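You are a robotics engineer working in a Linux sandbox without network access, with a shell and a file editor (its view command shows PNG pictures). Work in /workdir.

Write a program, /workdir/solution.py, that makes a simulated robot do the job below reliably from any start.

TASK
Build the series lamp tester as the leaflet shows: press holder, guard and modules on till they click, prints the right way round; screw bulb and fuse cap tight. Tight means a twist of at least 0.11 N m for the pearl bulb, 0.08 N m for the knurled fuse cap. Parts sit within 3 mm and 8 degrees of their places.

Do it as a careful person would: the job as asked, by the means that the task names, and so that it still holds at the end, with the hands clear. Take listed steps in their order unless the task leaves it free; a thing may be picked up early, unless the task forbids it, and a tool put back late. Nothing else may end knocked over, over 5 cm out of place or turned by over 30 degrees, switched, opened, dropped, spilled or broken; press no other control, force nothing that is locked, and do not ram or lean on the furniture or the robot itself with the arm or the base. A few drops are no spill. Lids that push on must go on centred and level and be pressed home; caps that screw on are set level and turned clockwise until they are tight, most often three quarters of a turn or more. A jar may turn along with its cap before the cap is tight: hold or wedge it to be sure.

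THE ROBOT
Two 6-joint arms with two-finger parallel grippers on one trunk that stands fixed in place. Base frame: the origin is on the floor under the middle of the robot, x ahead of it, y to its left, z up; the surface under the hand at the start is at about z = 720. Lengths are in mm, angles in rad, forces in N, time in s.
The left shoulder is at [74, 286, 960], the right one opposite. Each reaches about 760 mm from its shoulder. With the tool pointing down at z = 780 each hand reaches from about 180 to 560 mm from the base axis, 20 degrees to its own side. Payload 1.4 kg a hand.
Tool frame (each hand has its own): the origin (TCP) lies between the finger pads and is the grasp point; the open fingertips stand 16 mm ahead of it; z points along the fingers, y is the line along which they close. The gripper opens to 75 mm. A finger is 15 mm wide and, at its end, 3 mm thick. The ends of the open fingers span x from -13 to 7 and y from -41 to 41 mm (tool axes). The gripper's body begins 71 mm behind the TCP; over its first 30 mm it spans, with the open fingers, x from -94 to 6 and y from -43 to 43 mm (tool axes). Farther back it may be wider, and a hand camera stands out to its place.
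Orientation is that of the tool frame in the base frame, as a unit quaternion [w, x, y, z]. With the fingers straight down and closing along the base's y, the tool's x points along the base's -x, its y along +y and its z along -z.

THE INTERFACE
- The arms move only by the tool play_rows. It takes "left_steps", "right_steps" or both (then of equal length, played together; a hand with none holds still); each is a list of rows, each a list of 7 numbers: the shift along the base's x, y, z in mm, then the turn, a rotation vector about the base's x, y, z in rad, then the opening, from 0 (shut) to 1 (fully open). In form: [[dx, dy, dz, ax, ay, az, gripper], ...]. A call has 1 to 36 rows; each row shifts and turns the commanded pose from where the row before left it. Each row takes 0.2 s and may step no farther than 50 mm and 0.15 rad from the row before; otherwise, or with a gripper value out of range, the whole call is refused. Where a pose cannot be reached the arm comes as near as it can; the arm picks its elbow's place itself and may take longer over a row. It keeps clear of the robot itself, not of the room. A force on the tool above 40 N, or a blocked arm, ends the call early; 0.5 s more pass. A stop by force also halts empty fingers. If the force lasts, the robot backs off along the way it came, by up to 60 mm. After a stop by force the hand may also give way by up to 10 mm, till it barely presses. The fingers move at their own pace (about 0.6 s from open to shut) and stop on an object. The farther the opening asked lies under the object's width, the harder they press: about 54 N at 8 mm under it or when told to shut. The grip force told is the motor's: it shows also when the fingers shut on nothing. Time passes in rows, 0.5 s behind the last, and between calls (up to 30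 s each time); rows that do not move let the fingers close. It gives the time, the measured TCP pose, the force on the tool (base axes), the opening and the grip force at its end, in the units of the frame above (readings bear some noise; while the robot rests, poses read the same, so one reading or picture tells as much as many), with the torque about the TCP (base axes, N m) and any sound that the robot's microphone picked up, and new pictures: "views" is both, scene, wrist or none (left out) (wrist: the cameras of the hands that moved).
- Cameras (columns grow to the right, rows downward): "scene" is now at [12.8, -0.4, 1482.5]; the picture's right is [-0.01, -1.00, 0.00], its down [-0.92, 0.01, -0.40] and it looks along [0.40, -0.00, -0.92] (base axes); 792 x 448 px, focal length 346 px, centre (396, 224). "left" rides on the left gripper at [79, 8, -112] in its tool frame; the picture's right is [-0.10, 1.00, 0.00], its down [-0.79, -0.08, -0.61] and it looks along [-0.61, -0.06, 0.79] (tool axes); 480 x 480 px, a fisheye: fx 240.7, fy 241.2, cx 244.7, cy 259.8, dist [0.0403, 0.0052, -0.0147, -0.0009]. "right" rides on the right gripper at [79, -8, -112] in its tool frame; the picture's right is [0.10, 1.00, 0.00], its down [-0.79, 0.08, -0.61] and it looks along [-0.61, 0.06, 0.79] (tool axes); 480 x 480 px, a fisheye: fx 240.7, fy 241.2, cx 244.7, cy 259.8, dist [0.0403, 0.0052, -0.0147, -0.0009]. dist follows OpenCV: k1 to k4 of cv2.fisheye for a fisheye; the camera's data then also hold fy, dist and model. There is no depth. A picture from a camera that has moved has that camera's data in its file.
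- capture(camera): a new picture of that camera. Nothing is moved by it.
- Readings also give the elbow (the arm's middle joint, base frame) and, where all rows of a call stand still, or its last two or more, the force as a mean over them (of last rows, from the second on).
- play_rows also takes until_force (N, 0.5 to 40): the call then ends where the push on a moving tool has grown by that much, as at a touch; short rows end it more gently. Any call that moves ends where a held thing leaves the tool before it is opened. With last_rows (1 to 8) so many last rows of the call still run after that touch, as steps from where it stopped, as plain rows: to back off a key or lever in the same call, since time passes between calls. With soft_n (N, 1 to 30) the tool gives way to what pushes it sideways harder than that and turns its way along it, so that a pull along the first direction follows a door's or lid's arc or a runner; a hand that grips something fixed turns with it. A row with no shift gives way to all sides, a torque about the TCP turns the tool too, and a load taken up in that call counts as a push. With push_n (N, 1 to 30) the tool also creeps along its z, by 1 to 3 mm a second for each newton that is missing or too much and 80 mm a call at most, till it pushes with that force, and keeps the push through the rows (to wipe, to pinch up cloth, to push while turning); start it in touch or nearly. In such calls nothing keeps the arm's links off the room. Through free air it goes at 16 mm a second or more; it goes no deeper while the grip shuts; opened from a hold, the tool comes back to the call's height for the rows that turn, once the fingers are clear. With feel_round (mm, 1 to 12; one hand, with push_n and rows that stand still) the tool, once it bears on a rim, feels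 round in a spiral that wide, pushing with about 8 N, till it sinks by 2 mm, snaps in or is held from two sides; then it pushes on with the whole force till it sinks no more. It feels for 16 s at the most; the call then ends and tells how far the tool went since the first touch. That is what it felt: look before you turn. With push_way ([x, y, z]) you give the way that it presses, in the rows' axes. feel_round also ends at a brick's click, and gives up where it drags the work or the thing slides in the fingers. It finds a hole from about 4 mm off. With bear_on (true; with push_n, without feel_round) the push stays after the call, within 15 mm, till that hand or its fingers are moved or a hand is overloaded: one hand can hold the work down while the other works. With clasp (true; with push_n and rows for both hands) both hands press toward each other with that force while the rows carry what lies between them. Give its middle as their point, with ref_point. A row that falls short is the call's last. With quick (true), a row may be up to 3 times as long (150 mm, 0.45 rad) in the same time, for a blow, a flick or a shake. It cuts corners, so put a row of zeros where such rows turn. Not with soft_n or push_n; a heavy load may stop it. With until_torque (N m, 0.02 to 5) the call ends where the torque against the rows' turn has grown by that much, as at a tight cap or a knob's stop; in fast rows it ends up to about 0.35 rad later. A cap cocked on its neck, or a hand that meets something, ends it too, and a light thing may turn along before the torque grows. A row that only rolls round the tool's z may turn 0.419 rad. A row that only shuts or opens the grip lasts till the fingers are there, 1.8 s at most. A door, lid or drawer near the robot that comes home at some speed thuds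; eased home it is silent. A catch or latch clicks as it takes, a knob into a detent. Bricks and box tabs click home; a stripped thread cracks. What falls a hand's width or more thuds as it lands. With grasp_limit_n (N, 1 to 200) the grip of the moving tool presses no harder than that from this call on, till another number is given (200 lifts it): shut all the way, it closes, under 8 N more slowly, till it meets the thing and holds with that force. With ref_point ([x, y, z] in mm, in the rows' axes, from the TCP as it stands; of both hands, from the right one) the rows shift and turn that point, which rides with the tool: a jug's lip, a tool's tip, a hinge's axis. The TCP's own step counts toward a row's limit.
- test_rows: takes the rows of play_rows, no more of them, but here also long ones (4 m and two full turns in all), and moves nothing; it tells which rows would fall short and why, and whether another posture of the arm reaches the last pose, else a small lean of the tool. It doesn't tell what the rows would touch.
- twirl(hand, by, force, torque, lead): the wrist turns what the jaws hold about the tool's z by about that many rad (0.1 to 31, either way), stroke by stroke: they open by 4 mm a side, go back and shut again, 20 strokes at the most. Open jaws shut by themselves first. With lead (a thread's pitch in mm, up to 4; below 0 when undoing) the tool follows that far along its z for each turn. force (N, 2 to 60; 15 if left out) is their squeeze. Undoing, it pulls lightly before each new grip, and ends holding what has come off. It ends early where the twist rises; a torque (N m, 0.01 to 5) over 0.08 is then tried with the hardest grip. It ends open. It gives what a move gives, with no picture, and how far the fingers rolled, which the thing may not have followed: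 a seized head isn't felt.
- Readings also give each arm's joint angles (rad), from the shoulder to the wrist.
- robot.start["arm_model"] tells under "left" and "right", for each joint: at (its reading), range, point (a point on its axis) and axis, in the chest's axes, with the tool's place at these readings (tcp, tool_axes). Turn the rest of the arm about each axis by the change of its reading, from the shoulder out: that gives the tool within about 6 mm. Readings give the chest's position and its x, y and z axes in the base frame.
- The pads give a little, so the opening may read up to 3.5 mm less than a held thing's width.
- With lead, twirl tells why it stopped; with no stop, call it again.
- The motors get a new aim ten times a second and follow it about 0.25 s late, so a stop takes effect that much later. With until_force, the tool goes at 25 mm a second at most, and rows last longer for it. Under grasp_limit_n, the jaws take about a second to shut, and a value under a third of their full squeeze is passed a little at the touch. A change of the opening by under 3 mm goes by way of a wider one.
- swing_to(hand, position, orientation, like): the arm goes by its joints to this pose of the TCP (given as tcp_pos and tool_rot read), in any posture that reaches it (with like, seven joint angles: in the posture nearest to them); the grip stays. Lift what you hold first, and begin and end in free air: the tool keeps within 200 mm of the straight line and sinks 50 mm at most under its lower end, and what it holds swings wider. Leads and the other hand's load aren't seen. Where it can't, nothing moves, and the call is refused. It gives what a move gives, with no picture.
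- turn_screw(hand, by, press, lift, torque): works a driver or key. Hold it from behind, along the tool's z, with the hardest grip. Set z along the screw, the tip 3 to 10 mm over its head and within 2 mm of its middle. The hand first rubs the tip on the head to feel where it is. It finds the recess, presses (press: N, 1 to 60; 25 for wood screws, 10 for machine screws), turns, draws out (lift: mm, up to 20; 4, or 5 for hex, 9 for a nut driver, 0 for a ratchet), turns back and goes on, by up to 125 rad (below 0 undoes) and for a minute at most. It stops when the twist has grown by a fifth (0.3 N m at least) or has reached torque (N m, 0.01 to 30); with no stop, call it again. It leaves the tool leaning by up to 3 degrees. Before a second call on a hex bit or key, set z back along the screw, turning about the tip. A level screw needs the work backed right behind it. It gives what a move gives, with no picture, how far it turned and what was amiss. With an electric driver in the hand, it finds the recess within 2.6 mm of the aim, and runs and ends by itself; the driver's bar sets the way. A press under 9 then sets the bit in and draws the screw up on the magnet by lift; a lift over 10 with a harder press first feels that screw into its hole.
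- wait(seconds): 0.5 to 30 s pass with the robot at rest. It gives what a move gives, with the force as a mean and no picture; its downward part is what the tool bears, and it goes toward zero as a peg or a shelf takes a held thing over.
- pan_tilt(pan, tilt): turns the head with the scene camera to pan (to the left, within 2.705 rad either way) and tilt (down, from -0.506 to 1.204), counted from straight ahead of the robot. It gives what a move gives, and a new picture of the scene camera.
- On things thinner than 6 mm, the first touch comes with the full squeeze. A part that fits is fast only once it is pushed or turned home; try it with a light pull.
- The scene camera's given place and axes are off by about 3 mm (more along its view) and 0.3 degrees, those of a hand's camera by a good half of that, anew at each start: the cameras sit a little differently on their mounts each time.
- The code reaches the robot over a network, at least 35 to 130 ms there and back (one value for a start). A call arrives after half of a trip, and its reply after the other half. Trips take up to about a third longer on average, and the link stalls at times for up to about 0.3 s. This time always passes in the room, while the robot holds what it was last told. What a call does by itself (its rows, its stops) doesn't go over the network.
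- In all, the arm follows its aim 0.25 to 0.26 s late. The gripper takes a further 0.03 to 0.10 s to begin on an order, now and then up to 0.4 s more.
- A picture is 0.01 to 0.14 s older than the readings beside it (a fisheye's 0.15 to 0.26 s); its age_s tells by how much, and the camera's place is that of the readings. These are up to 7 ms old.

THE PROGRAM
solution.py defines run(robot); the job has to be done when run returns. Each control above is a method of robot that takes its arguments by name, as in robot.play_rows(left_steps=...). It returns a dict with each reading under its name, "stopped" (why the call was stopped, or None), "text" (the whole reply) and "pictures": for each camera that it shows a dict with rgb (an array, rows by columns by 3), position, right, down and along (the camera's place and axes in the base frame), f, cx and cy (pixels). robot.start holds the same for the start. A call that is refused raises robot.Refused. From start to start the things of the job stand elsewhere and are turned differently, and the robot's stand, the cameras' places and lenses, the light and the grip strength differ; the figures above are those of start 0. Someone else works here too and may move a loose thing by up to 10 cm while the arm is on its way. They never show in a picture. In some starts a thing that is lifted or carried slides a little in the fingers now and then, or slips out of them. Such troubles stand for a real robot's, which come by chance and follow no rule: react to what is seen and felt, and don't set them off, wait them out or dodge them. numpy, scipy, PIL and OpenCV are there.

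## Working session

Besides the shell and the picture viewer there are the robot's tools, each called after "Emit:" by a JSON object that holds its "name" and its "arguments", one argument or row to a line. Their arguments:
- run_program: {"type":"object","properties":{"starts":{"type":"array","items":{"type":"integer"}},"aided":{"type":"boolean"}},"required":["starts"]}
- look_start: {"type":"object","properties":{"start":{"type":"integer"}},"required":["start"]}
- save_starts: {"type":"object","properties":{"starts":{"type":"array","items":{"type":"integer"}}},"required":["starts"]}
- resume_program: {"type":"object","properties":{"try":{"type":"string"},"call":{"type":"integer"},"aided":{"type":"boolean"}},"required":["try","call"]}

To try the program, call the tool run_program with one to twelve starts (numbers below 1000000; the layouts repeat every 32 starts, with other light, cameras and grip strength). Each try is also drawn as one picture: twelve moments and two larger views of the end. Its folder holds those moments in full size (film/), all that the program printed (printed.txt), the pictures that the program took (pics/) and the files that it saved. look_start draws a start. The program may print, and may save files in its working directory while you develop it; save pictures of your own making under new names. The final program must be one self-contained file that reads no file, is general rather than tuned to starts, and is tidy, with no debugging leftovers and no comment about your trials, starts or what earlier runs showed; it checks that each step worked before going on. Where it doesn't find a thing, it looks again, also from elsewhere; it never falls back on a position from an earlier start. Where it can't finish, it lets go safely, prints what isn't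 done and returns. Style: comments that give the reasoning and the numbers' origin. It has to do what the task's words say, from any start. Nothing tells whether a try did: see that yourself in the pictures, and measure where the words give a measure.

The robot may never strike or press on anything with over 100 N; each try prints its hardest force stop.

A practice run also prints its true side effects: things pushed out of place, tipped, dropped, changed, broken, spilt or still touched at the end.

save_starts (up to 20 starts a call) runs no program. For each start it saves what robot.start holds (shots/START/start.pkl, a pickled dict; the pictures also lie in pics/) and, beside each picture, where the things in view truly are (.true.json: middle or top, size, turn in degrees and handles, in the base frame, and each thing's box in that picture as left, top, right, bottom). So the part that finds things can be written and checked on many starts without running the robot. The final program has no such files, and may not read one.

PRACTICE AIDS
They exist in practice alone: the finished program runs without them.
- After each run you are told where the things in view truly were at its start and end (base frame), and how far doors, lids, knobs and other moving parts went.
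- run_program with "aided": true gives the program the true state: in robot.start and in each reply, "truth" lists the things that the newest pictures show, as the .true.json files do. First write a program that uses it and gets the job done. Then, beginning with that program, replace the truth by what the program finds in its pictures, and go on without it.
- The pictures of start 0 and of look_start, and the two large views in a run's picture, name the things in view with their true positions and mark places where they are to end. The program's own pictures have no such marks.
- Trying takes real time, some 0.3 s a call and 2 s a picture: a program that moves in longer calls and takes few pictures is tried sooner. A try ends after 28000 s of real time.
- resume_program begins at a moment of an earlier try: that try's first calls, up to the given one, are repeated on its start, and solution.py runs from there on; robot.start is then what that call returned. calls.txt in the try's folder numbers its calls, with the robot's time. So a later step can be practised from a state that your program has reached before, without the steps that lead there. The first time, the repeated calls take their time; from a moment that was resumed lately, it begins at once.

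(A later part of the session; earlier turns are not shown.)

View /workdir/v/a.png

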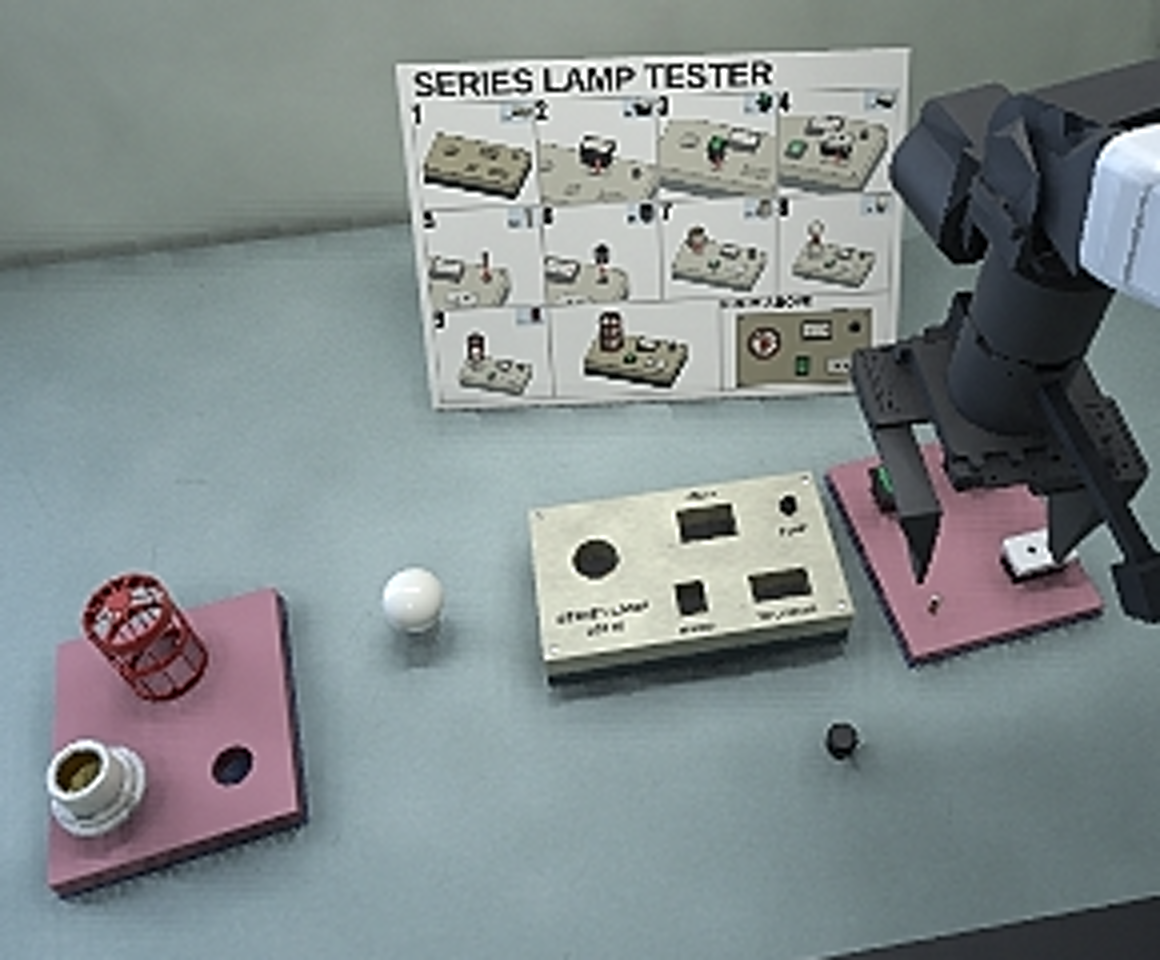

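Emit:
{"name": "look_start", "arguments": {
  "start": 1
}}

```text
time_s: 0.0
left_tcp_pos: [305.3, 389.0, 955.8]
left_tool_rot: [-0.003, -0.001, 1.0, 0.003]
left_wrist_force: [0.5, -0.6, 0.3]
left_ft_torque: [0.02, 0.02, -0.01]
left_grip_width: 75.1
left_grip_force: 0.0
left_joint angles: [-0.295, 0.122, 0.0, 1.792, 1.229, 1.58, -0.293]
left_elbow: [112.9, 314.2, 1221.5]
right_tcp_pos: [314.0, -237.9, 990.5]
right_tool_rot: [0.001, 0.0, 1.0, 0.003]
right_wrist_force: [0.1, 0.6, -0.1]
right_ft_torque: [0.01, 0.0, 0.02]
right_grip_width: 75.1
right_grip_force: 0.1
right_joint angles: [0.202, 0.12, 0.0, 1.656, 1.361, 1.564, 0.201]
right_elbow: [111.5, -290.4, 1220.9]
chest position: [0.3, -0.2, 960.1]
chest axes: [[1.0, 0.0, 0.0], [0.0, 1.0, 0.0], [0.0, 0.0, 1.0]]
head pan, tilt: [-0.161, 0.862]
pictures: runs/003_start1/pics/000_scene.png, runs/003_start1/pics/000_right.png, runs/003_start1/pics/000_left.png
```

```bash
cd /workdir; cat > solution.py <<'E'
import numpy as np, pickle, time, os
from scipy.spatial.transform import Rotation as Ro
DOWN=np.diag([-1.,1,-1])
def quat(q): return Ro.from_quat([q[1],q[2],q[3],q[0]]).as_matrix()
def Rz(a): return Ro.from_rotvec([0,0,a]).as_matrix()
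def Ry(a): return Ro.from_rotvec([0,a,0]).as_matrix()
def run(robot):
    st={'r':robot.start}
    print(os.getcwd(), [m for m in dir(robot) if not m.startswith('_')])
    print(robot.start.get('truth'))
    def pose(h): return np.array(st['r'][h+'_tcp_pos']),quat(st['r'][h+'_tool_rot'])
    def go(h,p,R,g=1,views='wrist'):
        p0,R0=pose(h)
        d=np.array(p)-p0; w=Ro.from_matrix(R@R0.T).as_rotvec()
        n=int(max(1,np.ceil(np.linalg.norm(d)/30),np.ceil(np.linalg.norm(w)/0.12)))
        rows=[list(d/n)+list(w/n)+[g]]*n+[[0]*6+[g]]*2
        st['r']=r=robot.play_rows(**{h+'_steps':rows},views=views)
        p1,R1=pose(h)
        print(h,'aim',np.round(p,1),'err',(p1-p).round(1),np.degrees(Ro.from_matrix(R1@R.T).as_rotvec()).round(2),r['stopped'],r[h+'_wrist_force'],r['time_s'])
        return r
    r=go('right',[450,-110,930],DOWN)
    print(r['text']); print(r.keys())
    go('right',[520,-110,950],Ry(-0.5)@DOWN)
    go('right',[560,-110,930],Ry(-0.8)@DOWN)
    go('right',[590,-30,900],Ry(-0.8)@DOWN)
    go('right',[590,-190,900],Ry(-0.8)@DOWN)
    go('right',[450,-100,880],DOWN)
    go('right',[450,-100,830],DOWN)
    go('right',[470,-320,880],DOWN)
    go('right',[526,-357,800],DOWN)
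    go('right',[512,-278,800],DOWN)
    go('right',[432,-372,800],DOWN)
    go('right',[409,-284,800],DOWN)
    go('right',[322,-188,800],DOWN)
    go('right',[322,-300,950],DOWN)
    go('left',[400,290,900],DOWN)
    go('left',[359,316,840],DOWN)
    go('left',[454,290,880],DOWN)
    go('left',[464,106,880],DOWN)
    go('left',[464,106,830],DOWN)
    go('left',[464,-30,830],DOWN)
E
```

```text
(no output)
```

Emit:
{"name": "run_program", "arguments": {
  "starts": [1],
  "aided": true
}}

```text
start 1: the program ran to its end; ended at 39 s after 20 calls; force stops 0; side effects: none; picture: runs/004_start1/film.png
truly, at the start (base frame, mm): beige fuse middle [409.0, -284.0, 739.0], turned -84.0 degrees; voltmeter middle [526.0, -357.0, 753.0], turned -84.0 degrees; switch module middle [512.0, -278.0, 754.0], turned -84.0 degrees; outlet module middle [432.0, -372.0, 751.0], turned -84.0 degrees; knurled fuse cap middle [322.0, -188.0, 731.0], turned -133.0 degrees; lamp holder middle [359.0, 316.0, 773.0], turned -82.0 degrees; pearl bulb middle [464.0, 106.0, 757.0], turned -117.0 degrees; bulb guard middle [454.0, 290.0, 794.0], turned -82.0 degrees; lamp parts pad middle [409.0, 283.0, 732.0], turned -82.0 degrees; tester case middle [465.0, -100.0, 750.0], turned -90.0 degrees; module pad middle [473.0, -328.0, 728.0], turned -84.0 degrees
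truly, at the end (base frame, mm): beige fuse middle [409.0, -284.0, 739.0], turned -84.0 degrees; voltmeter middle [526.0, -357.0, 753.0], turned -84.0 degrees; switch module middle [512.0, -278.0, 754.0], turned -84.0 degrees; outlet module middle [432.0, -372.0, 751.0], turned -84.0 degrees; knurled fuse cap middle [322.0, -188.0, 731.0], turned -133.0 degrees; lamp holder middle [359.0, 316.0, 773.0], turned -82.0 degrees; pearl bulb middle [464.0, 106.0, 757.0], turned -117.0 degrees; bulb guard middle [454.0, 290.0, 794.0], turned -82.0 degrees; tester case middle [465.0, -100.0, 750.0], turned -90.0 degrees; module pad middle [473.0, -328.0, 728.0], turned -84.0 degrees; lamp parts pad middle [409.0, 283.0, 732.0], turned -82.0 degrees; lamp tester leaflet middle [753.0, -126.0, 853.0], turned -96.0 degrees
]
right_elbow: [263.7, -213.0, 1128.6]
right joints allow a turn about the tool's z of: [1.571, -2.443]
chest position: [0.3, -0.2, 960.1]
chest axes: [[1.0, 0.0, 0.0], [0.0, 1.0, 0.0], [0.0, 0.0, 1.0]]
head pan, tilt: [-0.161, 0.862]
dict_keys(['stopped', 'text', 'time_s', 'left_tcp_pos', 'left_tool_rot', 'left_wrist_force', 'left_mean force', 'left_ft_torque', 'left_grip_width', 'left_grip_force', 'left_joint angles', 'left_elbow', 'right_tcp_pos', 'right_tool_rot', 'right_wrist_force', 'right_mean force', 'right_ft_torque', 'right_grip_width', 'right_grip_force', 'right_joint angles', 'right_elbow', "right joints allow a turn about the tool's z of", 'chest position', 'chest axes', 'head pan, tilt', 'truth', 'pictures'])
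right aim [ 520 -110  950] err [ 0.1  0.9 -9. ] [-0.08  1.46 -0.61] None [2.3, 0.6, 0.9] 4.5
right aim [ 560 -110  930] err [ 0.4 -0.5 -1.2] [-0.26 -0.06  0.02] None [2.5, 1.2, 0.9] 6.1
right aim [590 -30 900] err [-0.2 -0.8 10.9] [ 0.14 -1.34  0.56] None [-4.0, -2.1, 0.7] 7.9
right aim [ 590 -190  900] err [  0.8   3.3 -10.7] [-0.45  0.91 -0.69] None [2.7, 0.5, 0.5] 10.2
right aim [ 450 -100  880] err [ 0.6 -4.3  9.2] [ 0.23 -1.26  0.11] None [-3.2, -2.4, -1.2] 12.6
right aim [ 450 -100  830] err [2.2 1.4 4.8] [ 0.11 -0.57  0.23] None [1.0, 0.5, 0.5] 14.0
right aim [ 470 -320  880] err [ -5.7   2.1 -13.8] [-0.11  1.83 -0.46] None [2.0, 0.9, 0.2] 16.6
right aim [ 526 -357  800] err [ 2.3  1.4 11.3] [-0.11 -1.03  0.11] None [-4.9, 0.9, -0.4] 18.4
right aim [ 512 -278  800] err [ -2.3  -4.6 -10.4] [0.34 1.26 0.23] None [3.3, -0.5, -0.8] 20.0
right aim [ 432 -372  800] err [1.4 6.5 1.8] [ 0.    0.   -0.23] None [3.0, -0.4, -0.3] 21.8
right aim [ 409 -284  800] err [-0.2 -4.1  1.2] [0.23 0.   0.11] None [3.0, 0.4, 0.1] 23.4
right aim [ 322 -188  800] err [ 0.5 -0.3  0.6] [0.11 0.   0.11] None [2.2, 0.2, -0.2] 25.5
right aim [ 322 -300  950] err [-2.   2.9 -3.6] [-0.23 -0.11 -0.23] None [-1.2, 0.9, -1.6] 27.9
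left aim [400 290 900] err [-4.4  1.9  1.6] [0.34 0.34 0.  ] None [-1.7, 0.1, -1.2] 29.9
left aim [359 316 840] err [ 4.7 -2.9 -3.6] [0.   0.34 0.23] None [2.1, -0.2, -0.1] 31.5
left aim [454 290 880] err [-2.2  3.4  4.8] [-0.23 -1.38 -0.46] None [-4.1, 0.1, -0.8] 33.3
left aim [464 106 880] err [ 2.  -0.5  0.8] [-0.34  0.23  0.34] None [-4.9, 2.0, -1.1] 35.7
left aim [464 106 830] err [ 2.  -1.2  3. ] [-0.23 -0.11  0.23] None [0.5, 0.0, 0.4] 37.1
left aim [464 -30 830] err [-2.6 51.2 -1.1] [-0.34 -0.23 -0.34] None [-2.1, 2.1, 0.2] 38.5
```

```bash
cd /workdir; ls runs/004_start1 runs/004_start1/pics runs/004_start1/film| head -120; head -c 3500 runs/004_start1/printed.txt; cat runs/004_start1/calls.txt | head -5 | cut -c1-300
cat > mont.py <<'E'
import sys, cv2, numpy as np
def mont(files, out, cols=3, scale=1.0, rot=True, crop=None):
    ims=[]
    for f in files:
        im=cv2.imread(f) if isinstance(f,str) else f
        if crop: im=im[crop[1]:crop[3],crop[0]:crop[2]]
        if rot: im=im[::-1,::-1]
        im=cv2.resize(im,None,fx=scale,fy=scale,interpolation=cv2.INTER_CUBIC if scale>1 else cv2.INTER_AREA)
        im=np.ascontiguousarray(im)
        if isinstance(f,str): cv2.putText(im,f.split('/')[-1][:-4],(3,14),0,0.5,(0,255,255),1)
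        ims.append(im)
    H=max(i.shape[0] for i in ims); W=max(i.shape[1] for i in ims)
    ims=[cv2.copyMakeBorder(i,0,H-i.shape[0],0,W-i.shape[1],0) for i in ims]
    while len(ims)%cols: ims.append(np.zeros_like(ims[0]))
    cv2.imwrite(out,np.vstack([np.hstack(ims[i:i+cols]) for i in range(0,len(ims),cols)]))
if __name__=='__main__':
    mont(sys.argv[4:],sys.argv[1],int(sys.argv[2]),float(sys.argv[3]))
E
```

```text
runs/004_start1:
calls.txt
film
film.png
pics
printed.txt
solution.py

runs/004_start1/film:
00_0s.png
01_6s.png
02_6s.png
03_13s.png
04_18s.png
05_18s.png
06_26s.png
07_26s.png
08_32s.png
09_37s.png
10_37s.png
11_39s.png

runs/004_start1/pics:
000_left.json
000_left.png
000_right.json
000_right.png
000_scene.json
000_scene.png
001_right.json
001_right.png
002_right.json
002_right.png
003_right.json
003_right.png
005_right.json
005_right.png
006_right.json
006_right.png
007_right.json
007_right.png
009_right.json
009_right.png
010_right.json
010_right.png
011_right.json
011_right.png
013_right.json
013_right.png
014_right.json
014_right.png
015_right.json
015_right.png
016_right.json
016_right.png
018_right.json
018_right.png
019_left.json
019_left.png
020_left.json
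020_left.png
022_left.json
022_left.png
023_left.json
023_left.png
024_left.json
024_left.png
026_left.json
026_left.png
/workdir/runs/004_start1 ['Refused', 'start']
[{'name': 'beige fuse', 'centre': [409.0, -284.0, 739.0], 'size': [6.0, 6.0, 32.0], 'yaw': -84.0, 'tilt': 0, 'foot_top_z': [723.0, 755.0]}, {'name': 'voltmeter', 'centre': [526.0, -357.0, 753.0], 'size': [50.0, 36.0, 34.0], 'yaw': -84.0, 'tilt': 0, 'foot_top_z': [736.0, 770.0]}, {'name': 'switch module', 'centre': [512.0, -278.0, 754.0], 'size': [26.0, 32.0, 35.0], 'yaw': -84.0, 'tilt': 0, 'foot_top_z': [736.0, 771.0]}, {'name': 'outlet module', 'centre': [432.0, -372.0, 751.0], 'size': [50.0, 29.0, 31.0], 'yaw': -84.0, 'tilt': 0, 'foot_top_z': [736.0, 767.0]}, {'name': 'knurled fuse cap', 'centre': [322.0, -188.0, 731.0], 'size': [22.0, 22.0, 22.0], 'yaw': -133.0, 'tilt': 0, 'foot_top_z': [720.0, 741.0]}, {'name': 'lamp holder', 'centre': [359.0, 316.0, 773.0], 'size': [58.0, 58.0, 58.0], 'yaw': -82.0, 'tilt': 0, 'foot_top_z': [744.0, 802.0]}, {'name': 'pearl bulb', 'centre': [464.0, 106.0, 757.0], 'size': [44.0, 44.0, 74.0], 'yaw': -117.0, 'tilt': 0, 'foot_top_z': [720.0, 794.0]}, {'name': 'bulb guard', 'centre': [454.0, 290.0, 794.0], 'size': [56.0, 53.0, 101.0], 'yaw': -82.0, 'tilt': 0, 'foot_top_z': [744.0, 845.0]}, {'name': 'lamp parts pad', 'centre': [409.0, 283.0, 732.0], 'size': [164.0, 184.0, 24.0], 'yaw': -82.0, 'tilt': 0, 'foot_top_z': [720.0, 744.0]}, {'name': 'tester case', 'centre': [465.0, -100.0, 750.0], 'size': [230.0, 130.0, 60.0], 'yaw': -90.0, 'tilt': 0, 'foot_top_z': [720.0, 780.0]}, {'name': 'module pad', 'centre': [473.0, -328.0, 728.0], 'size': [164.0, 184.0, 16.0], 'yaw': -84.0, 'tilt': 0, 'foot_top_z': [720.0, 736.0]}]
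right aim [ 450 -110  930] err [-0.7 -1.4  4. ] [ 0.57 -0.34  0.11] None [-3.1, -1.7, -1.5] 2.4
time_s: 2.4
left_tcp_pos: [305.3, 388.9, 955.8]
left_tool_rot: [-0.003, -0.001, 1.0, 0.003]
left_wrist_force: [-0.2, 0.3, -0.3]
left_mean force: [-0.17, -0.3, -0.05]
left_ft_torque: [-0.04, -0.02, -0.01]
left_grip_width: 75.1
left_grip_force: 0.1
left_joint angles: [-0.295, 0.122, 0.0, 1.792, 1.229, 1.58, -0.293]
left_elbow: [112.9, 314.2, 1221.5]
right_tcp_pos: [449.3, -111.4, 934.0]
right_tool_rot: [0.003, -0.001, 1.0, 0.005]
right_wrist_force: [-3.1, -1.7, -1.5]
right_mean force: [-4.28, -2.21, -1.51]
right_ft_torque: [0.03, -0.02, 0.02]
right_grip_width: 75.1
right_grip_force: 0.0
right_joint angles: [0.408, 0.869, 0.0, 0.764, 1.496, 1.564, 0.405]
right_elbow: [263.7, -213.0, 1128.6]
right joints allow a turn about the tool's z of: [1.571, -2.443]
chest position: [0.3, -0.2, 960.1]
chest axes: [[1.0, 0.0, 0.0], [0.0, 1.0, 0.0], [0.0, 0.0, 1.0]]
head pan, tilt: [-0.161, 0.862]
dict_keys(['stopped', 'text', 'time_s', 'left_tcp_pos', 'left_tool_rot', 'left_wrist_force', 'left_mean force', 'left_ft_torque', 'left_grip_width', 'left_grip_force', 'left_joint angles', 'left_elbow', 'right_tcp_pos', 'right_tool_rot', 'right_wrist_force', 'right_mean force', 'right_ft_torque', 'right_grip_width', 'right_grip_force', 'right_joint angles', 'right_elbow', "right joints allow a turn about the tool's z of", 'chest position', 'chest axes', 'head pan, tilt', 'truth', 'pictures'])
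right aim [ 520 -110  950] err [ 0.1  0.9 -9. ] [-0.08  1.46 -0.61] None [2.3, 0.6, 0.9] 4.5
right aim [ 560 -110  930] err [ 0.4 -0.5 -1.2] [-0.26 -0.06  0.02] None [2.5, 1.2, 0.9] 6.1
right aim [590 -30 900] err [-0.2 -0.8 10.9] [ 0.14 -1.34  0.56] None [-4.0, -2.1, 0.7] 7.9
right aim [ 590 -190  900] err [  0.8   3.3 -10.7] [-0.45  0.91 -0.69] None [2.7, 0.5, 0.5] 10.2
right aim [ 450 -1001 2.4 s play_rows
2 4.5 s play_rows
3 6.1 s play_rows
4 7.9 s play_rows
5 10.2 s play_rows
```

```bash
cd /workdir; P=runs/004_start1/pics; python3 mont.py v/a.png 2 1.7 $P/003_right.png $P/005_right.png $P/006_right.png $P/007_right.png;  python3 mont.py v/b.png 3 1.1 $P/009_right.png $P/010_right.png $P/011_right.png $P/013_right.png $P/014_right.png $P/015_right.png $P/016_right.png $P/019_left.png $P/020_left.png $P/022_left.png $P/024_left.png $P/026_left.png
```

```text
(no output)
```

View /workdir/v/a.png

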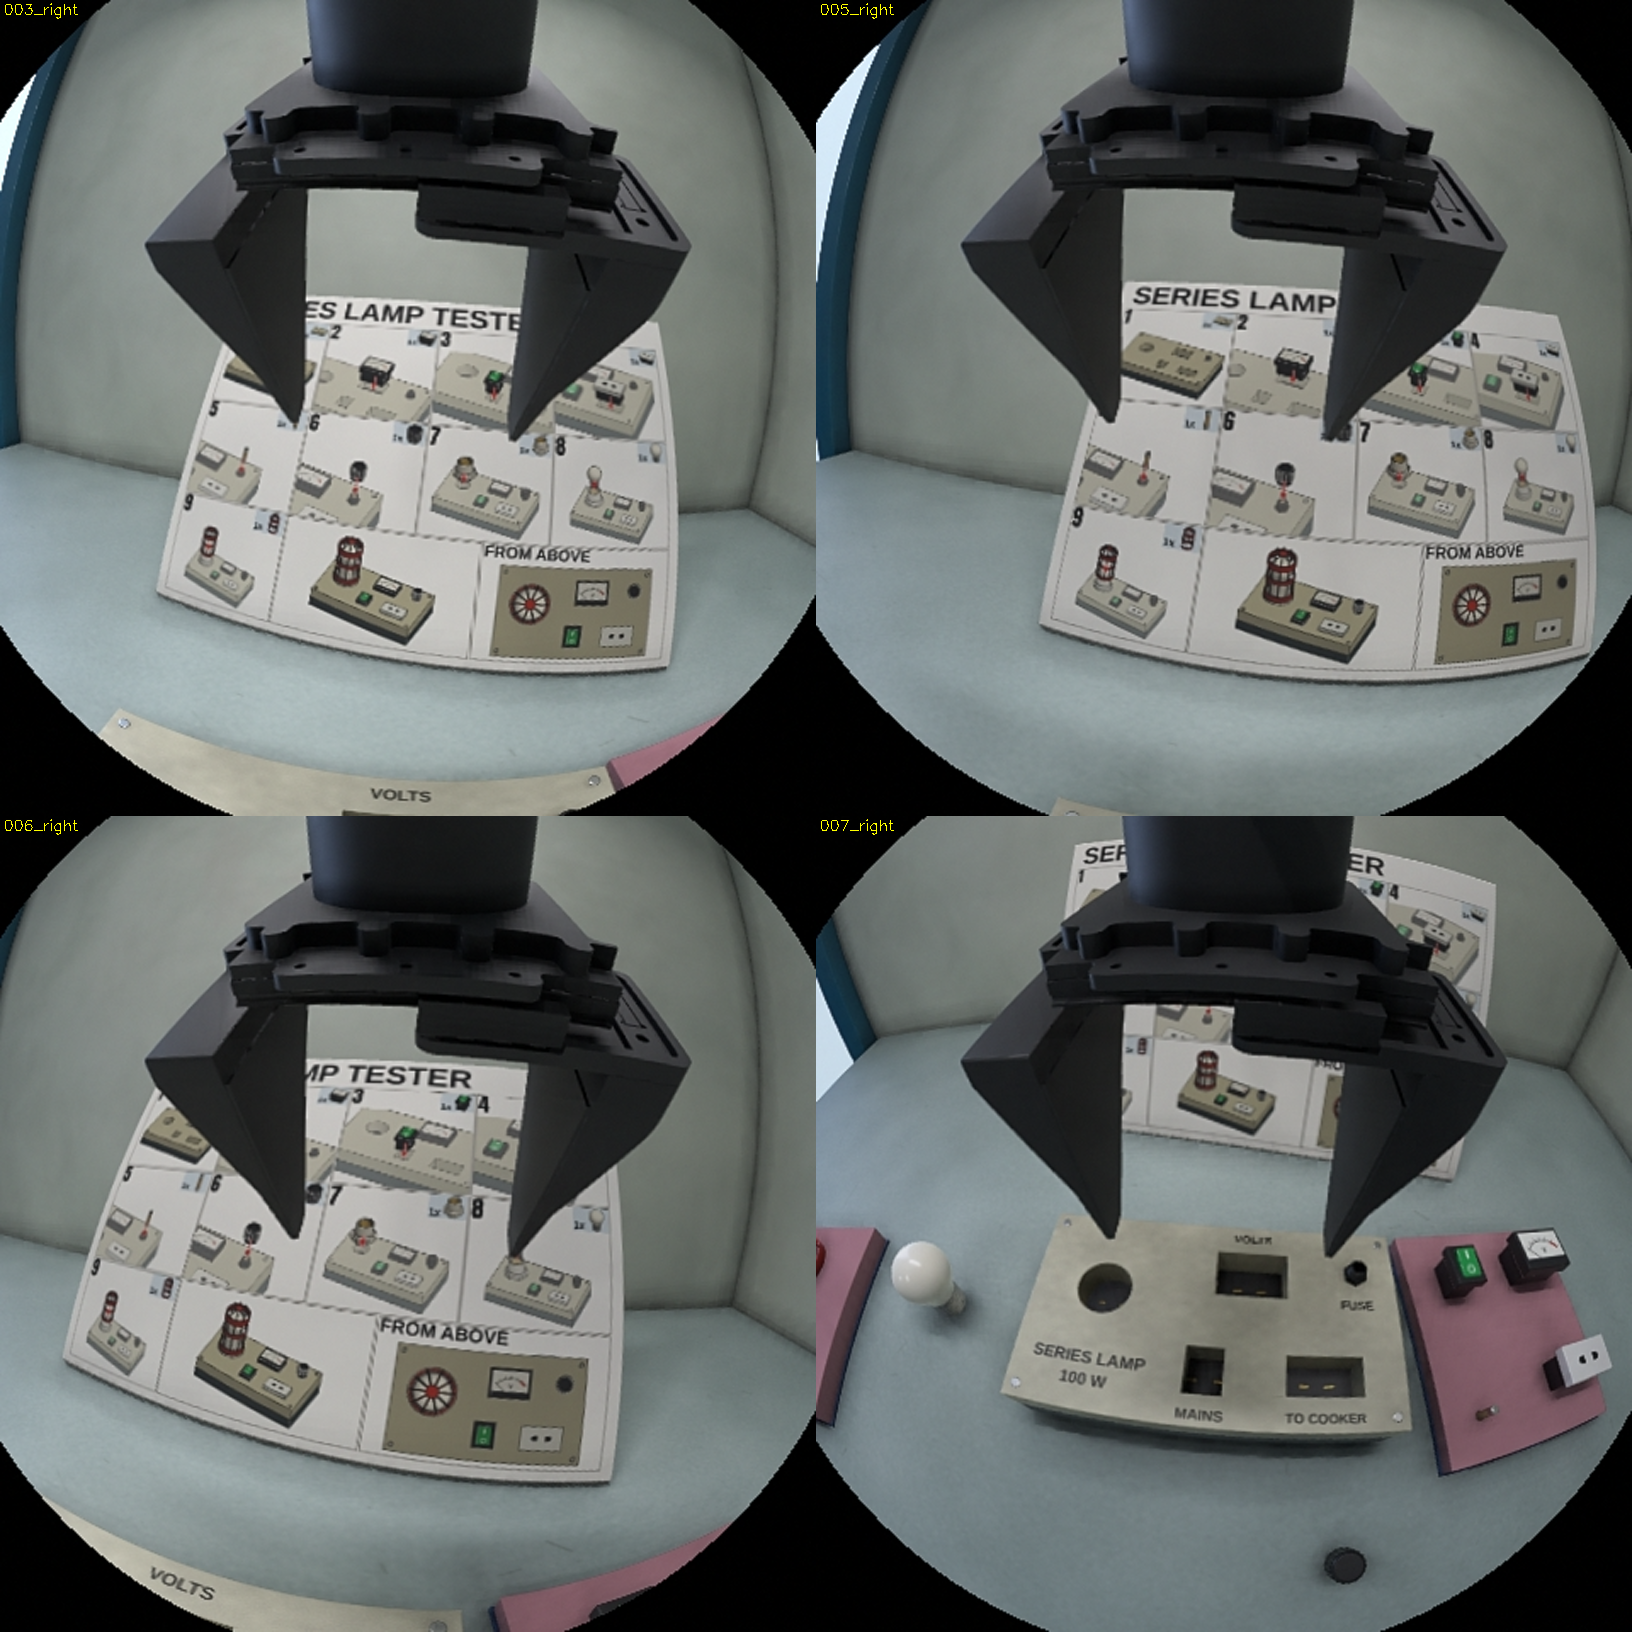

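View /workdir/v/b.png

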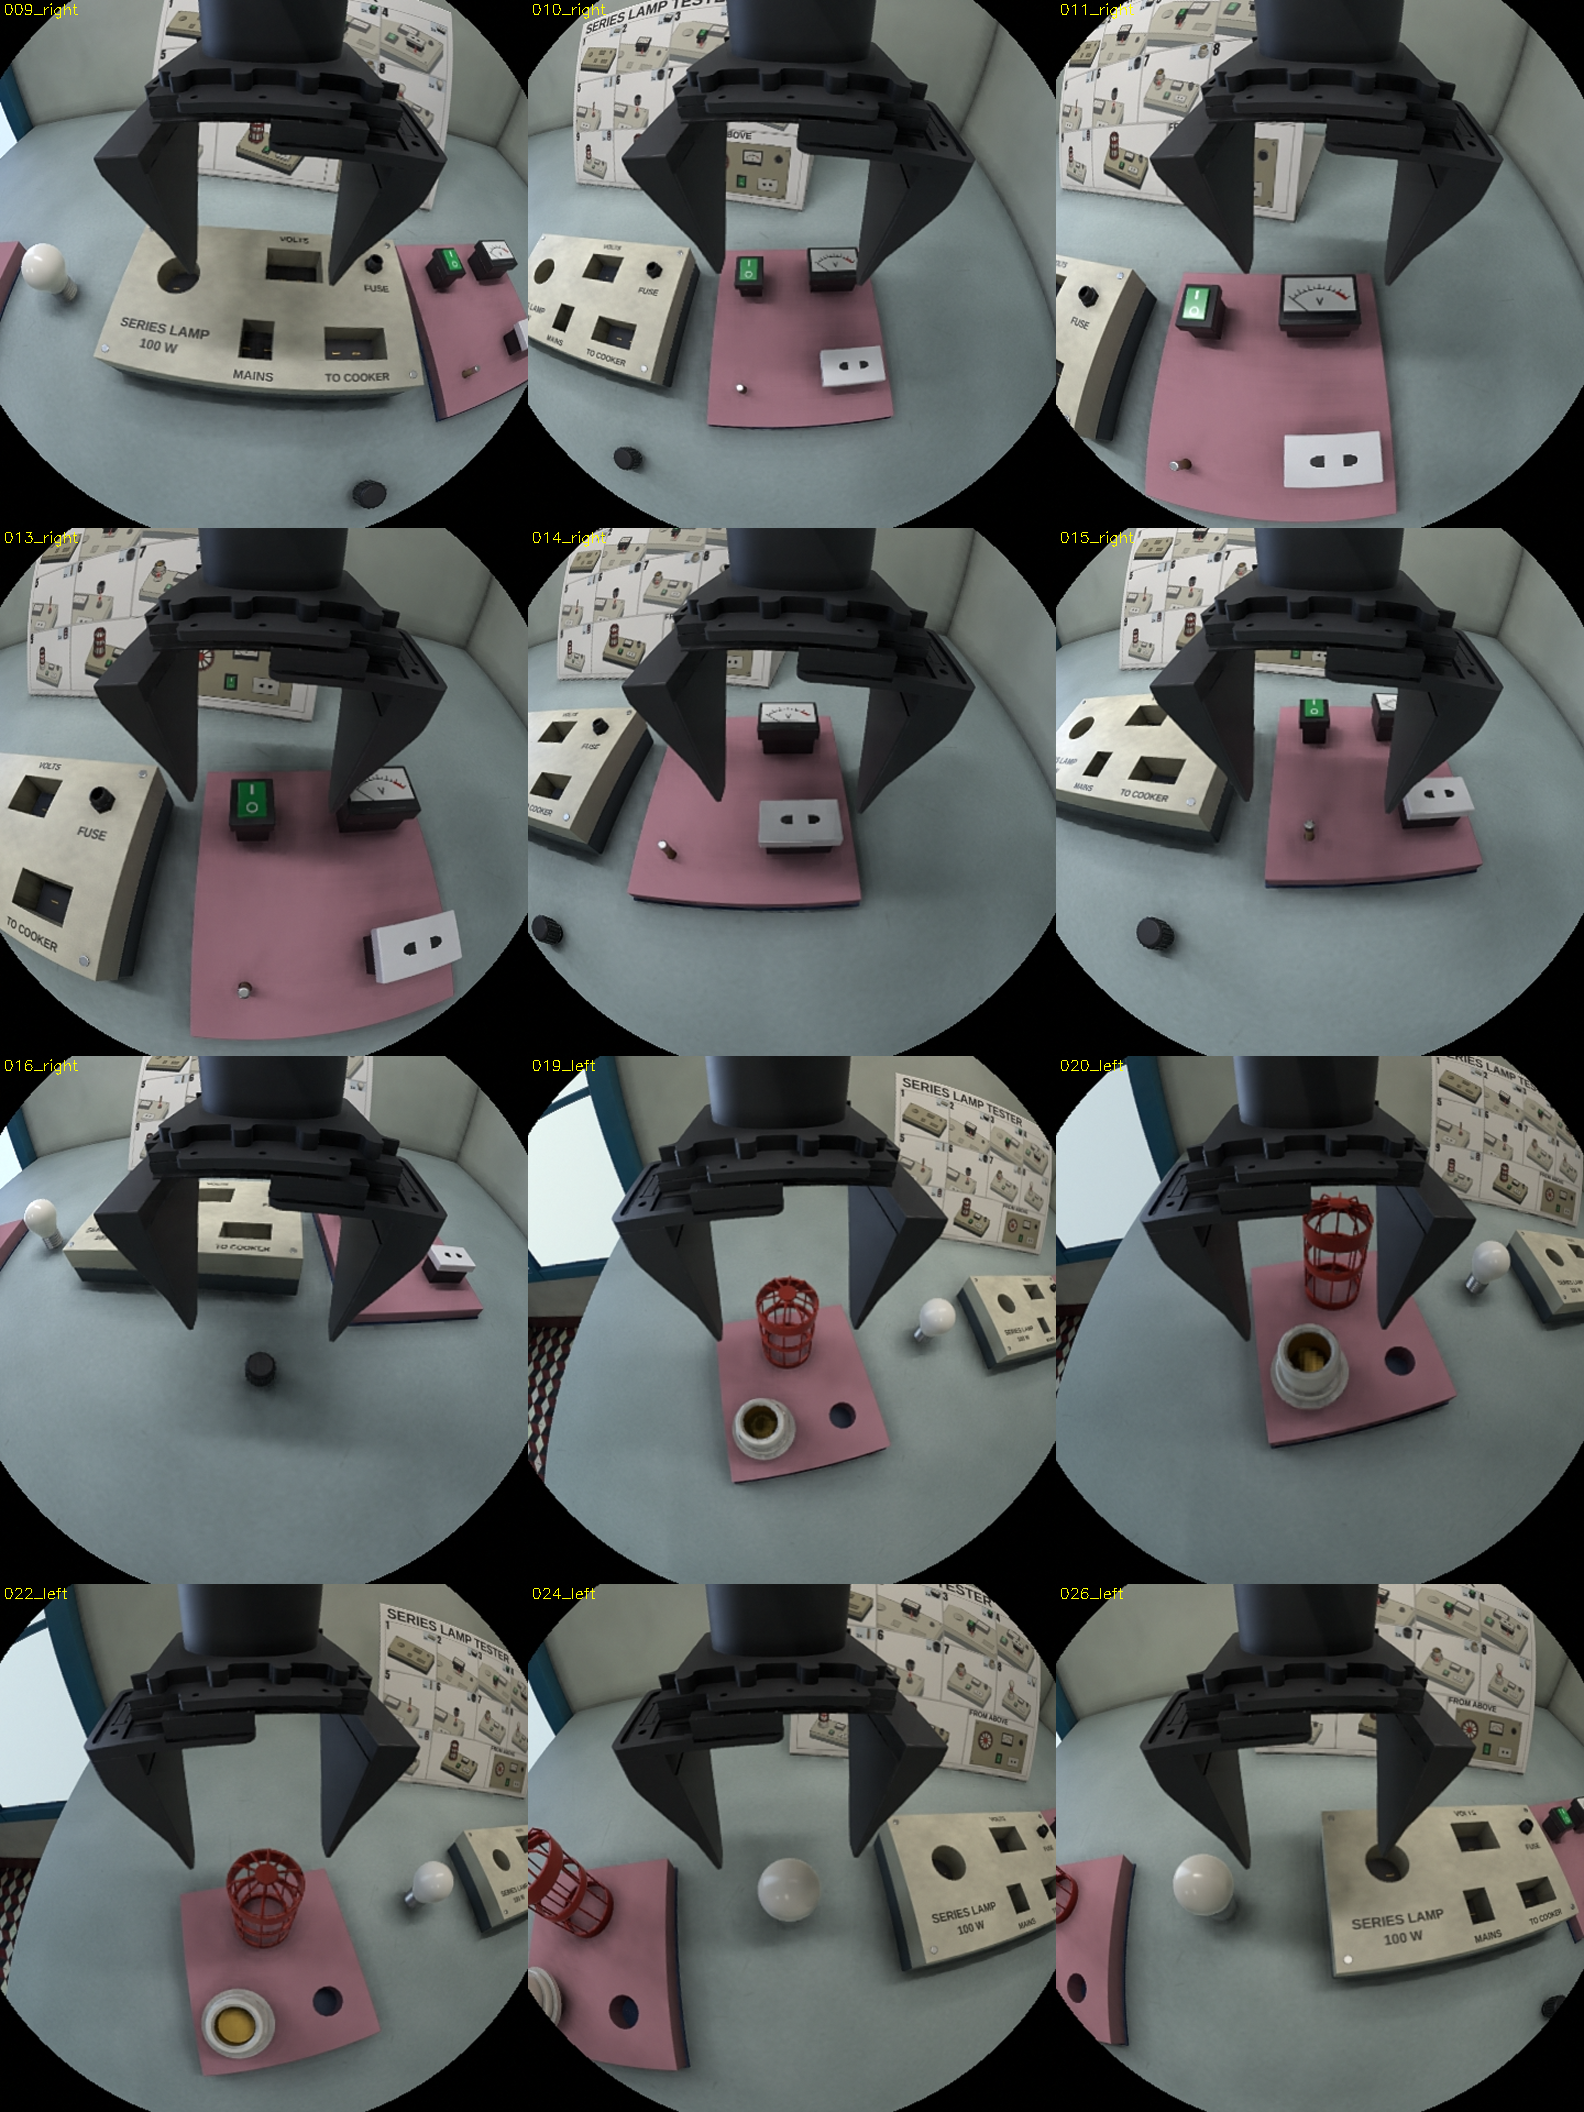

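```bash
cd /workdir; cat > kin.py <<'E'
import numpy as np, pickle
from scipy.spatial.transform import Rotation as Ro
def rv(v): return Ro.from_rotvec(v).as_matrix()
d=pickle.load(open('shots/1/start.pkl','rb'))
for s in (0,1,9):
  d=pickle.load(open(f'shots/{s}/start.pkl','rb'))
  for h in ('left','right'):
    m=d['arm_model'][h]
    at=np.array(m['at']);P=np.array(m['point']);A=np.array(m['axis'])
    # bring to a canonical posture
    q=np.array([0,0,0,np.pi/2,np.pi/2,np.pi/2,0])
    R=np.eye(3);t=np.zeros(3);out=[]
    for i in range(7):
        if i==2: continue
        p=R@P[i]+t;a=R@A[i]; a/=np.linalg.norm(a)
        out.append((p.round(1),a.round(4)))
        Q=rv(a*(q[i]-at[i])); t=Q@(t-p)+p; R=Q@R
    print(s,h)
    if s==0:
      for o in out: print('  ',o)
    print('  tcp',(R@np.array(m['tcp'])+t).round(2),(R@np.array(m['tool_axes']).T).round(4).tolist())
E
python3 kin.py
```

```text
0 left
   (array([ 60. , 300. , -40.9]), array([ 0.,  0., -1.]))
   (array([ 80., 300.,   0.]), array([-1.e-04,  1.e+00,  0.e+00]))
   (array([ 80. , 300. , 263.9]), array([-1.e-04,  1.e+00,  0.e+00]))
   (array([325., 300., 324.]), array([-1.e-04,  1.e+00, -0.e+00]))
   (array([364.5, 300. , 250. ]), array([ 1.e+00,  1.e-04, -0.e+00]))
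   (array([325. , 300.1, 214.7]), array([1.e-04, 0.e+00, 1.e+00]))
  tcp [280.96 299.97  83.7 ] [[-1.0, 0.0, -0.0001], [-0.0, 1.0, -0.0], [0.0001, -0.0001, -1.0]]
0 right
   (array([  60. , -300. ,  -40.9]), array([0., 0., 1.]))
   (array([  79.9, -300. ,   -0. ]), array([0., 1., 0.]))
   (array([  80., -300.,  264.]), array([ 0.,  1., -0.]))
   (array([ 325., -300.,  324.]), array([0., 1., 0.]))
   (array([ 364.5, -300. ,  250. ]), array([-1.e+00,  0.e+00, -1.e-04]))
   (array([ 325. , -300. ,  214.7]), array([ 0.e+00, -1.e-04, -1.e+00]))
  tcp [ 281.02 -299.96   83.69] [[-1.0, -0.0, 0.0], [-0.0, 1.0, -0.0001], [-0.0, -0.0001, -1.0]]
1 left
  tcp [281.06 300.    83.67] [[-1.0, 0.0001, 0.0001], [0.0002, 1.0, 0.0], [-0.0001, 0.0, -1.0]]
1 right
  tcp [ 280.97 -299.97   83.67] [[-1.0, -0.0001, -0.0], [-0.0001, 1.0, 0.0], [0.0, 0.0, -1.0]]
9 left
  tcp [280.98 299.98  83.75] [[-1.0, -0.0001, 0.0001], [-0.0001, 1.0, 0.0001], [-0.0001, 0.0001, -1.0]]
9 right
  tcp [ 280.97 -299.96   83.72] [[-1.0, 0.0001, -0.0001], [0.0, 1.0, -0.0], [0.0001, -0.0, -1.0]]
```

```bash
cd /workdir; mkdir -p dev; cat > dev/k.py <<'E'
import numpy as np, cv2
from scipy.spatial.transform import Rotation as Ro
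DOWN=np.diag([-1.,1,-1])
def rot(v): return cv2.Rodrigues(np.asarray(v,float))[0]
def rotvec(R): return Ro.from_matrix(R).as_rotvec()
def Rx(a): return rot([a,0,0])
def Ry(a): return rot([0,a,0])
def Rz(a): return rot([0,0,a])
def pose(p,R=None):
    T=np.eye(4); T[:3,3]=p
    if R is not None: T[:3,:3]=R
    return T
def inv(T): return pose(-T[:3,:3].T@T[:3,3],T[:3,:3].T)
def quat(q): return Ro.from_quat([q[1],q[2],q[3],q[0]]).as_matrix()
BASE={'left':np.array([60.,300,960]),'right':np.array([60.,-300,960])}
# joints: q=0 is upper arm upright, forearm level, tool down
AX=np.array([[0,0,1.],[0,1,0],[0,1,0],[0,1,0],[1,0,0],[0,0,1]])
LINK=np.array([[20,0,0.],[0,0,264],[245,0,60],[0,0,-74],[0,0,0],[-44,0,-166.3]])
def fk(h,q,full=False):
    p=BASE[h].copy();R=np.eye(3);P=[];A=[]
    for i in range(6):
        P.append(p);A.append(R@AX[i])
        R=R@rot(AX[i]*q[i]); p=p+R@LINK[i]
    T=pose(p,R@DOWN)
    return (T,np.array(P),np.array(A)) if full else T
def jac(h,q):
    T,P,A=fk(h,q,True)
    return np.vstack([np.cross(A,T[:3,3]-P).T,A.T])
def ik(h,T):
    R=T[:3,:3]@DOWN
    W=T[:3,3]-R@LINK[5]-BASE[h]
    q0=np.arctan2(W[1],W[0])
    M=Rz(-q0)@R
    pit=np.arctan2(M[0,2],M[2,2]); q4=np.arcsin(np.clip(-M[1,2],-1,1)); q5=np.arctan2(M[1,0],M[1,1])
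    r=np.hypot(W[0],W[1])-20+74*np.sin(pit); z=W[2]+74*np.cos(pit)
    L1=264;L2=np.hypot(245,60);d=np.hypot(r,z)
    if d>L1+L2: return None
    e=np.arctan2(z,r)
    e1=e+np.arccos((L1*L1+d*d-L2*L2)/(2*L1*d)); e2=e-np.arccos((L2*L2+d*d-L1*L1)/(2*L2*d))
    q1=np.pi/2-e1; q2=np.arctan2(60,245)-e2-q1
    return np.array([q0,q1,q2,pit-q1-q2,q4,q5])
def q_read(h,r):
    a=np.array(r[h+'_joint angles']); s=-1 if h=='left' else 1
    return np.array([s*a[0],a[1],a[3]-np.pi/2,a[4]-np.pi/2,-s*(a[5]-np.pi/2),-s*a[6]])
def T_read(h,r): return pose(r[h+'_tcp_pos'],quat(r[h+'_tool_rot']))
if __name__=='__main__':
    import pickle
    for s in (0,1,9):
        d=pickle.load(open(f'/workdir/shots/{s}/start.pkl','rb'))
        for h in BASE:
            print(q_read(h,d).round(3),ik(h,T_read(h,d)).round(3),fk(h,q_read(h,d))[:3,3].round(1),d[h+'_tcp_pos'])
E
python3 dev/k.py
cat > solution.py <<'E'
import sys; sys.path.insert(0,'/workdir/dev')
from k import *
import pickle
def run(robot):
    log=[]
    h='right'
    cmd=T_read(h,robot.start)
    def send(Ts,tag,still=2,g=1):
        nonlocal cmd
        rows=[]
        for T in Ts:
            rows.append(list(T[:3,3]-cmd[:3,3])+list(rotvec(T[:3,:3]@cmd[:3,:3].T))+[g]); cmd=T
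        rows+= [[0]*6+[g]]*still
        r=robot.play_rows(**{h+'_steps':rows},views='none')
        log.append((tag,cmd,{k:v for k,v in r.items() if k not in('pictures',)}))
        return r
    q0=ik(h,cmd); q1=ik(h,pose([520,-150,880],Ry(-0.45)@DOWN))
    send([fk(h,q0+(q1-q0)*t) for t in np.linspace(0,1,15)[1:]],'go')
    seq=[1,2,3,4,5,6,7,8,7,6,5,4,3,2,1,0,-1,-2,-3,-4,-5,-6,-7,-8,-6,-4,-2,0,2,4,6,8,-8,8,0]
    for j in range(6):
        for s in seq:
            q=q1.copy(); q[j]+=s*(0.004 if j<3 else 0.006)
            send([fk(h,q)],(j,s))
    r=robot.wait(seconds=5); log.append(('wait',cmd,r))
    pickle.dump(log,open('log.pkl','wb'))
E
```

```text
[-0.775  0.316 -0.218 -0.101  0.007  0.771] [-0.774  0.317 -0.22  -0.101  0.007  0.772] [ 268.6   54.5 1006. ] [269.2, 54.3, 1006.3]
[-0.705  0.087 -0.005 -0.086 -0.002  0.702] [-0.705  0.086 -0.004 -0.086 -0.002  0.701] [ 238.8 -490.  1022.3] [238.8, -489.7, 1022.4]
[ 0.295  0.122  0.221 -0.342  0.009 -0.293] [ 0.295  0.124  0.219 -0.34   0.007 -0.293] [305.2 389.4 956. ] [305.3, 389.0, 955.8]
[ 0.202  0.12   0.085 -0.21   0.007 -0.201] [ 0.202  0.12   0.086 -0.209  0.005 -0.202] [ 314.4 -237.8  990.5] [314.0, -237.9, 990.5]
[-0.887  0.524 -0.323 -0.206 -0.007  0.88 ] [-0.886  0.524 -0.324 -0.206 -0.008  0.88 ] [271.1 -14.5 958.2] [271.5, -14.7, 958.8]
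[-0.082 -0.213  0.541 -0.332  0.005  0.096] [-0.084 -0.215  0.541 -0.332  0.007  0.096] [ 231.7 -317.5  955.4] [231.6, -317.6, 955.7]
```

Emit:
{"name": "run_program", "arguments": {
  "starts": [1]
}}

```text
start 1: the program ran to its end; ended at 261 s after 212 calls; force stops 0; side effects: none; picture: runs/005_start1/film.png
truly, at the start (base frame, mm): beige fuse middle [409.0, -284.0, 739.0], turned -84.0 degrees; voltmeter middle [526.0, -357.0, 753.0], turned -84.0 degrees; switch module middle [512.0, -278.0, 754.0], turned -84.0 degrees; outlet module middle [432.0, -372.0, 751.0], turned -84.0 degrees; knurled fuse cap middle [322.0, -188.0, 731.0], turned -133.0 degrees; lamp holder middle [359.0, 316.0, 773.0], turned -82.0 degrees; pearl bulb middle [464.0, 106.0, 757.0], turned -117.0 degrees; bulb guard middle [454.0, 290.0, 794.0], turned -82.0 degrees; lamp parts pad middle [409.0, 283.0, 732.0], turned -82.0 degrees; tester case middle [465.0, -100.0, 750.0], turned -90.0 degrees; module pad middle [473.0, -328.0, 728.0], turned -84.0 degrees
truly, at the end (base frame, mm): beige fuse middle [409.0, -284.0, 739.0], turned -84.0 degrees; voltmeter middle [526.0, -357.0, 753.0], turned -84.0 degrees; switch module middle [512.0, -278.0, 754.0], turned -84.0 degrees; outlet module middle [432.0, -372.0, 751.0], turned -84.0 degrees; knurled fuse cap middle [322.0, -188.0, 731.0], turned -133.0 degrees; lamp holder middle [359.0, 316.0, 773.0], turned -82.0 degrees; pearl bulb middle [464.0, 106.0, 757.0], turned -117.0 degrees; bulb guard middle [454.0, 290.0, 794.0], turned -82.0 degrees; tester case middle [465.0, -100.0, 750.0], turned -90.0 degrees; lamp tester leaflet middle [753.0, -126.0, 853.0], turned -96.0 degrees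; module pad middle [473.0, -328.0, 728.0], turned -84.0 degrees; lamp parts pad middle [409.0, 283.0, 732.0], turned -82.0 degrees
```

```bash
cd /workdir; cat > dev/a1.py <<'E'
import sys; sys.path.insert(0,'/workdir/dev')
from k import *
import pickle,glob
np.set_printoptions(linewidth=200,suppress=True,precision=2)
log=pickle.load(open(sorted(glob.glob('runs/*/log.pkl'))[-1],'rb'))
h='right'
q1=ik(h,log[0][1]); print(q1)
for j in range(6):
    C=[];M=[];Tq=[]
    for tag,cmd,r in log:
        if tag[0]!=j: continue
        q=q_read(h,r); J=jac(h,q); J[:3]/=1000
        tau=J.T@np.r_[r[h+'_mean force'],r[h+'_ft_torque']]
        C.append((ik(h,cmd)-q1)[j]*1000); M.append((q-q1)[j]*1000); Tq.append(tau[j])
    C,M,Tq=map(np.array,(C,M,Tq))
    print('joint',j); print(' cmd',C.round().astype(int)); print(' got',M.round().astype(int)); print(' fit tau vs err',np.polyfit((M-C)/1000,Tq,1), 'res',np.std(Tq-np.polyval(np.polyfit((M-C)/1000,Tq,1),(M-C)/1000)).round(3))
print(log[-2][2][h+'_tcp_pos'],log[-1][2][h+'_tcp_pos'],log[-1][2]['time_s'])
E
python3 dev/a1.py
```

```text
[ 0.34  0.63 -0.17 -0.89 -0.14 -0.31]
joint 0
 cmd [  4   8  12  16  20  24  28  32  28  24  20  16  12   8   4   0  -4  -8 -12 -16 -20 -24 -28 -32 -24 -16  -8   0   8  16  24  32 -32  32   0]
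 got [  1   6   8  11  16  18  22  27  25  22  22  20  15  11   8   4   1  -3  -6 -12 -17 -20 -24 -27 -26 -22 -15  -6   2  11  18  27 -31  25   4]
 fit tau vs err [25.66 -0.02] res 0.105
joint 1
 cmd [  4   8  12  16  20  24  28  32  28  24  20  16  12   8   4   0  -4  -8 -12 -16 -20 -24 -28 -32 -24 -16  -8   0   8  16  24  32 -32  32   0]
 got [ -6  -4   0   0   7   8  19  19  19  19  19  19  19  19  17  17  17   8   8   0  -4  -4 -13 -13 -13 -13 -13 -11  -2  -2   8  17 -21   7   7]
 fit tau vs err [11.9   0.06] res 0.285
joint 2
 cmd [  4   8  12  16  20  24  28  32  28  24  20  16  12   8   4   0  -4  -8 -12 -16 -20 -24 -28 -32 -24 -16  -8   0   8  16  24  32 -32  32   0]
 got [  9   9  14  14  23  23  30  30  30  28  25  23  19  18   7   7   7   0  -3  -5 -15 -17 -17 -21 -21 -21  -8  -7  12  18  21  26 -17  30  16]
 fit tau vs err [73.32 -0.22] res 0.431
joint 3
 cmd [  6  12  18  24  30  36  42  48  42  36  30  24  18  12   6   0  -6 -12 -18 -24 -30 -36 -42 -48 -36 -24 -12   0  12  24  36  48 -48  48   0]
 got [  0  -2   7  12  16  19  35  40  42  37  37  33  21  18  14  11   9  -3  -3 -17 -21 -24 -26 -40 -40 -31 -24 -12   5  14  26  33 -47  28   5]
 fit tau vs err [14.77  0.08] res 0.244
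joint 4
 cmd [  6  12  18  24  30  36  42  48  42  36  30  24  18  12   6   0  -6 -12 -18 -24 -30 -36 -42 -48 -36 -24 -12   0  12  24  36  48 -48  48   0]
 got [  3   8   8  17  22  29  41  41  41  39  39  31  26  19  15   8   5  -2  -9 -11 -18 -23 -30 -37 -36 -34 -18  -8   5  17  27  38 -39  43   8]
 fit tau vs err [2.72 0.  ] res 0.043
joint 5
 cmd [  6  12  18  24  30  36  42  48  42  36  30  24  18  12   6   0  -6 -12 -18 -24 -30 -36 -42 -48 -36 -24 -12   0  12  24  36  48 -48  48   0]
 got [  1   6   6  11  25  28  34  42  42  41  37  37  25  25  15  15   2   2 -12 -12 -22 -22 -36 -36 -34 -29 -15 -10   4  18  30  42 -41  39   2]
 fit tau vs err [ 1.99 -0.01] res 0.026
[519.6, -149.0, 880.3] [519.6, -149.0, 880.3] 261.4
```

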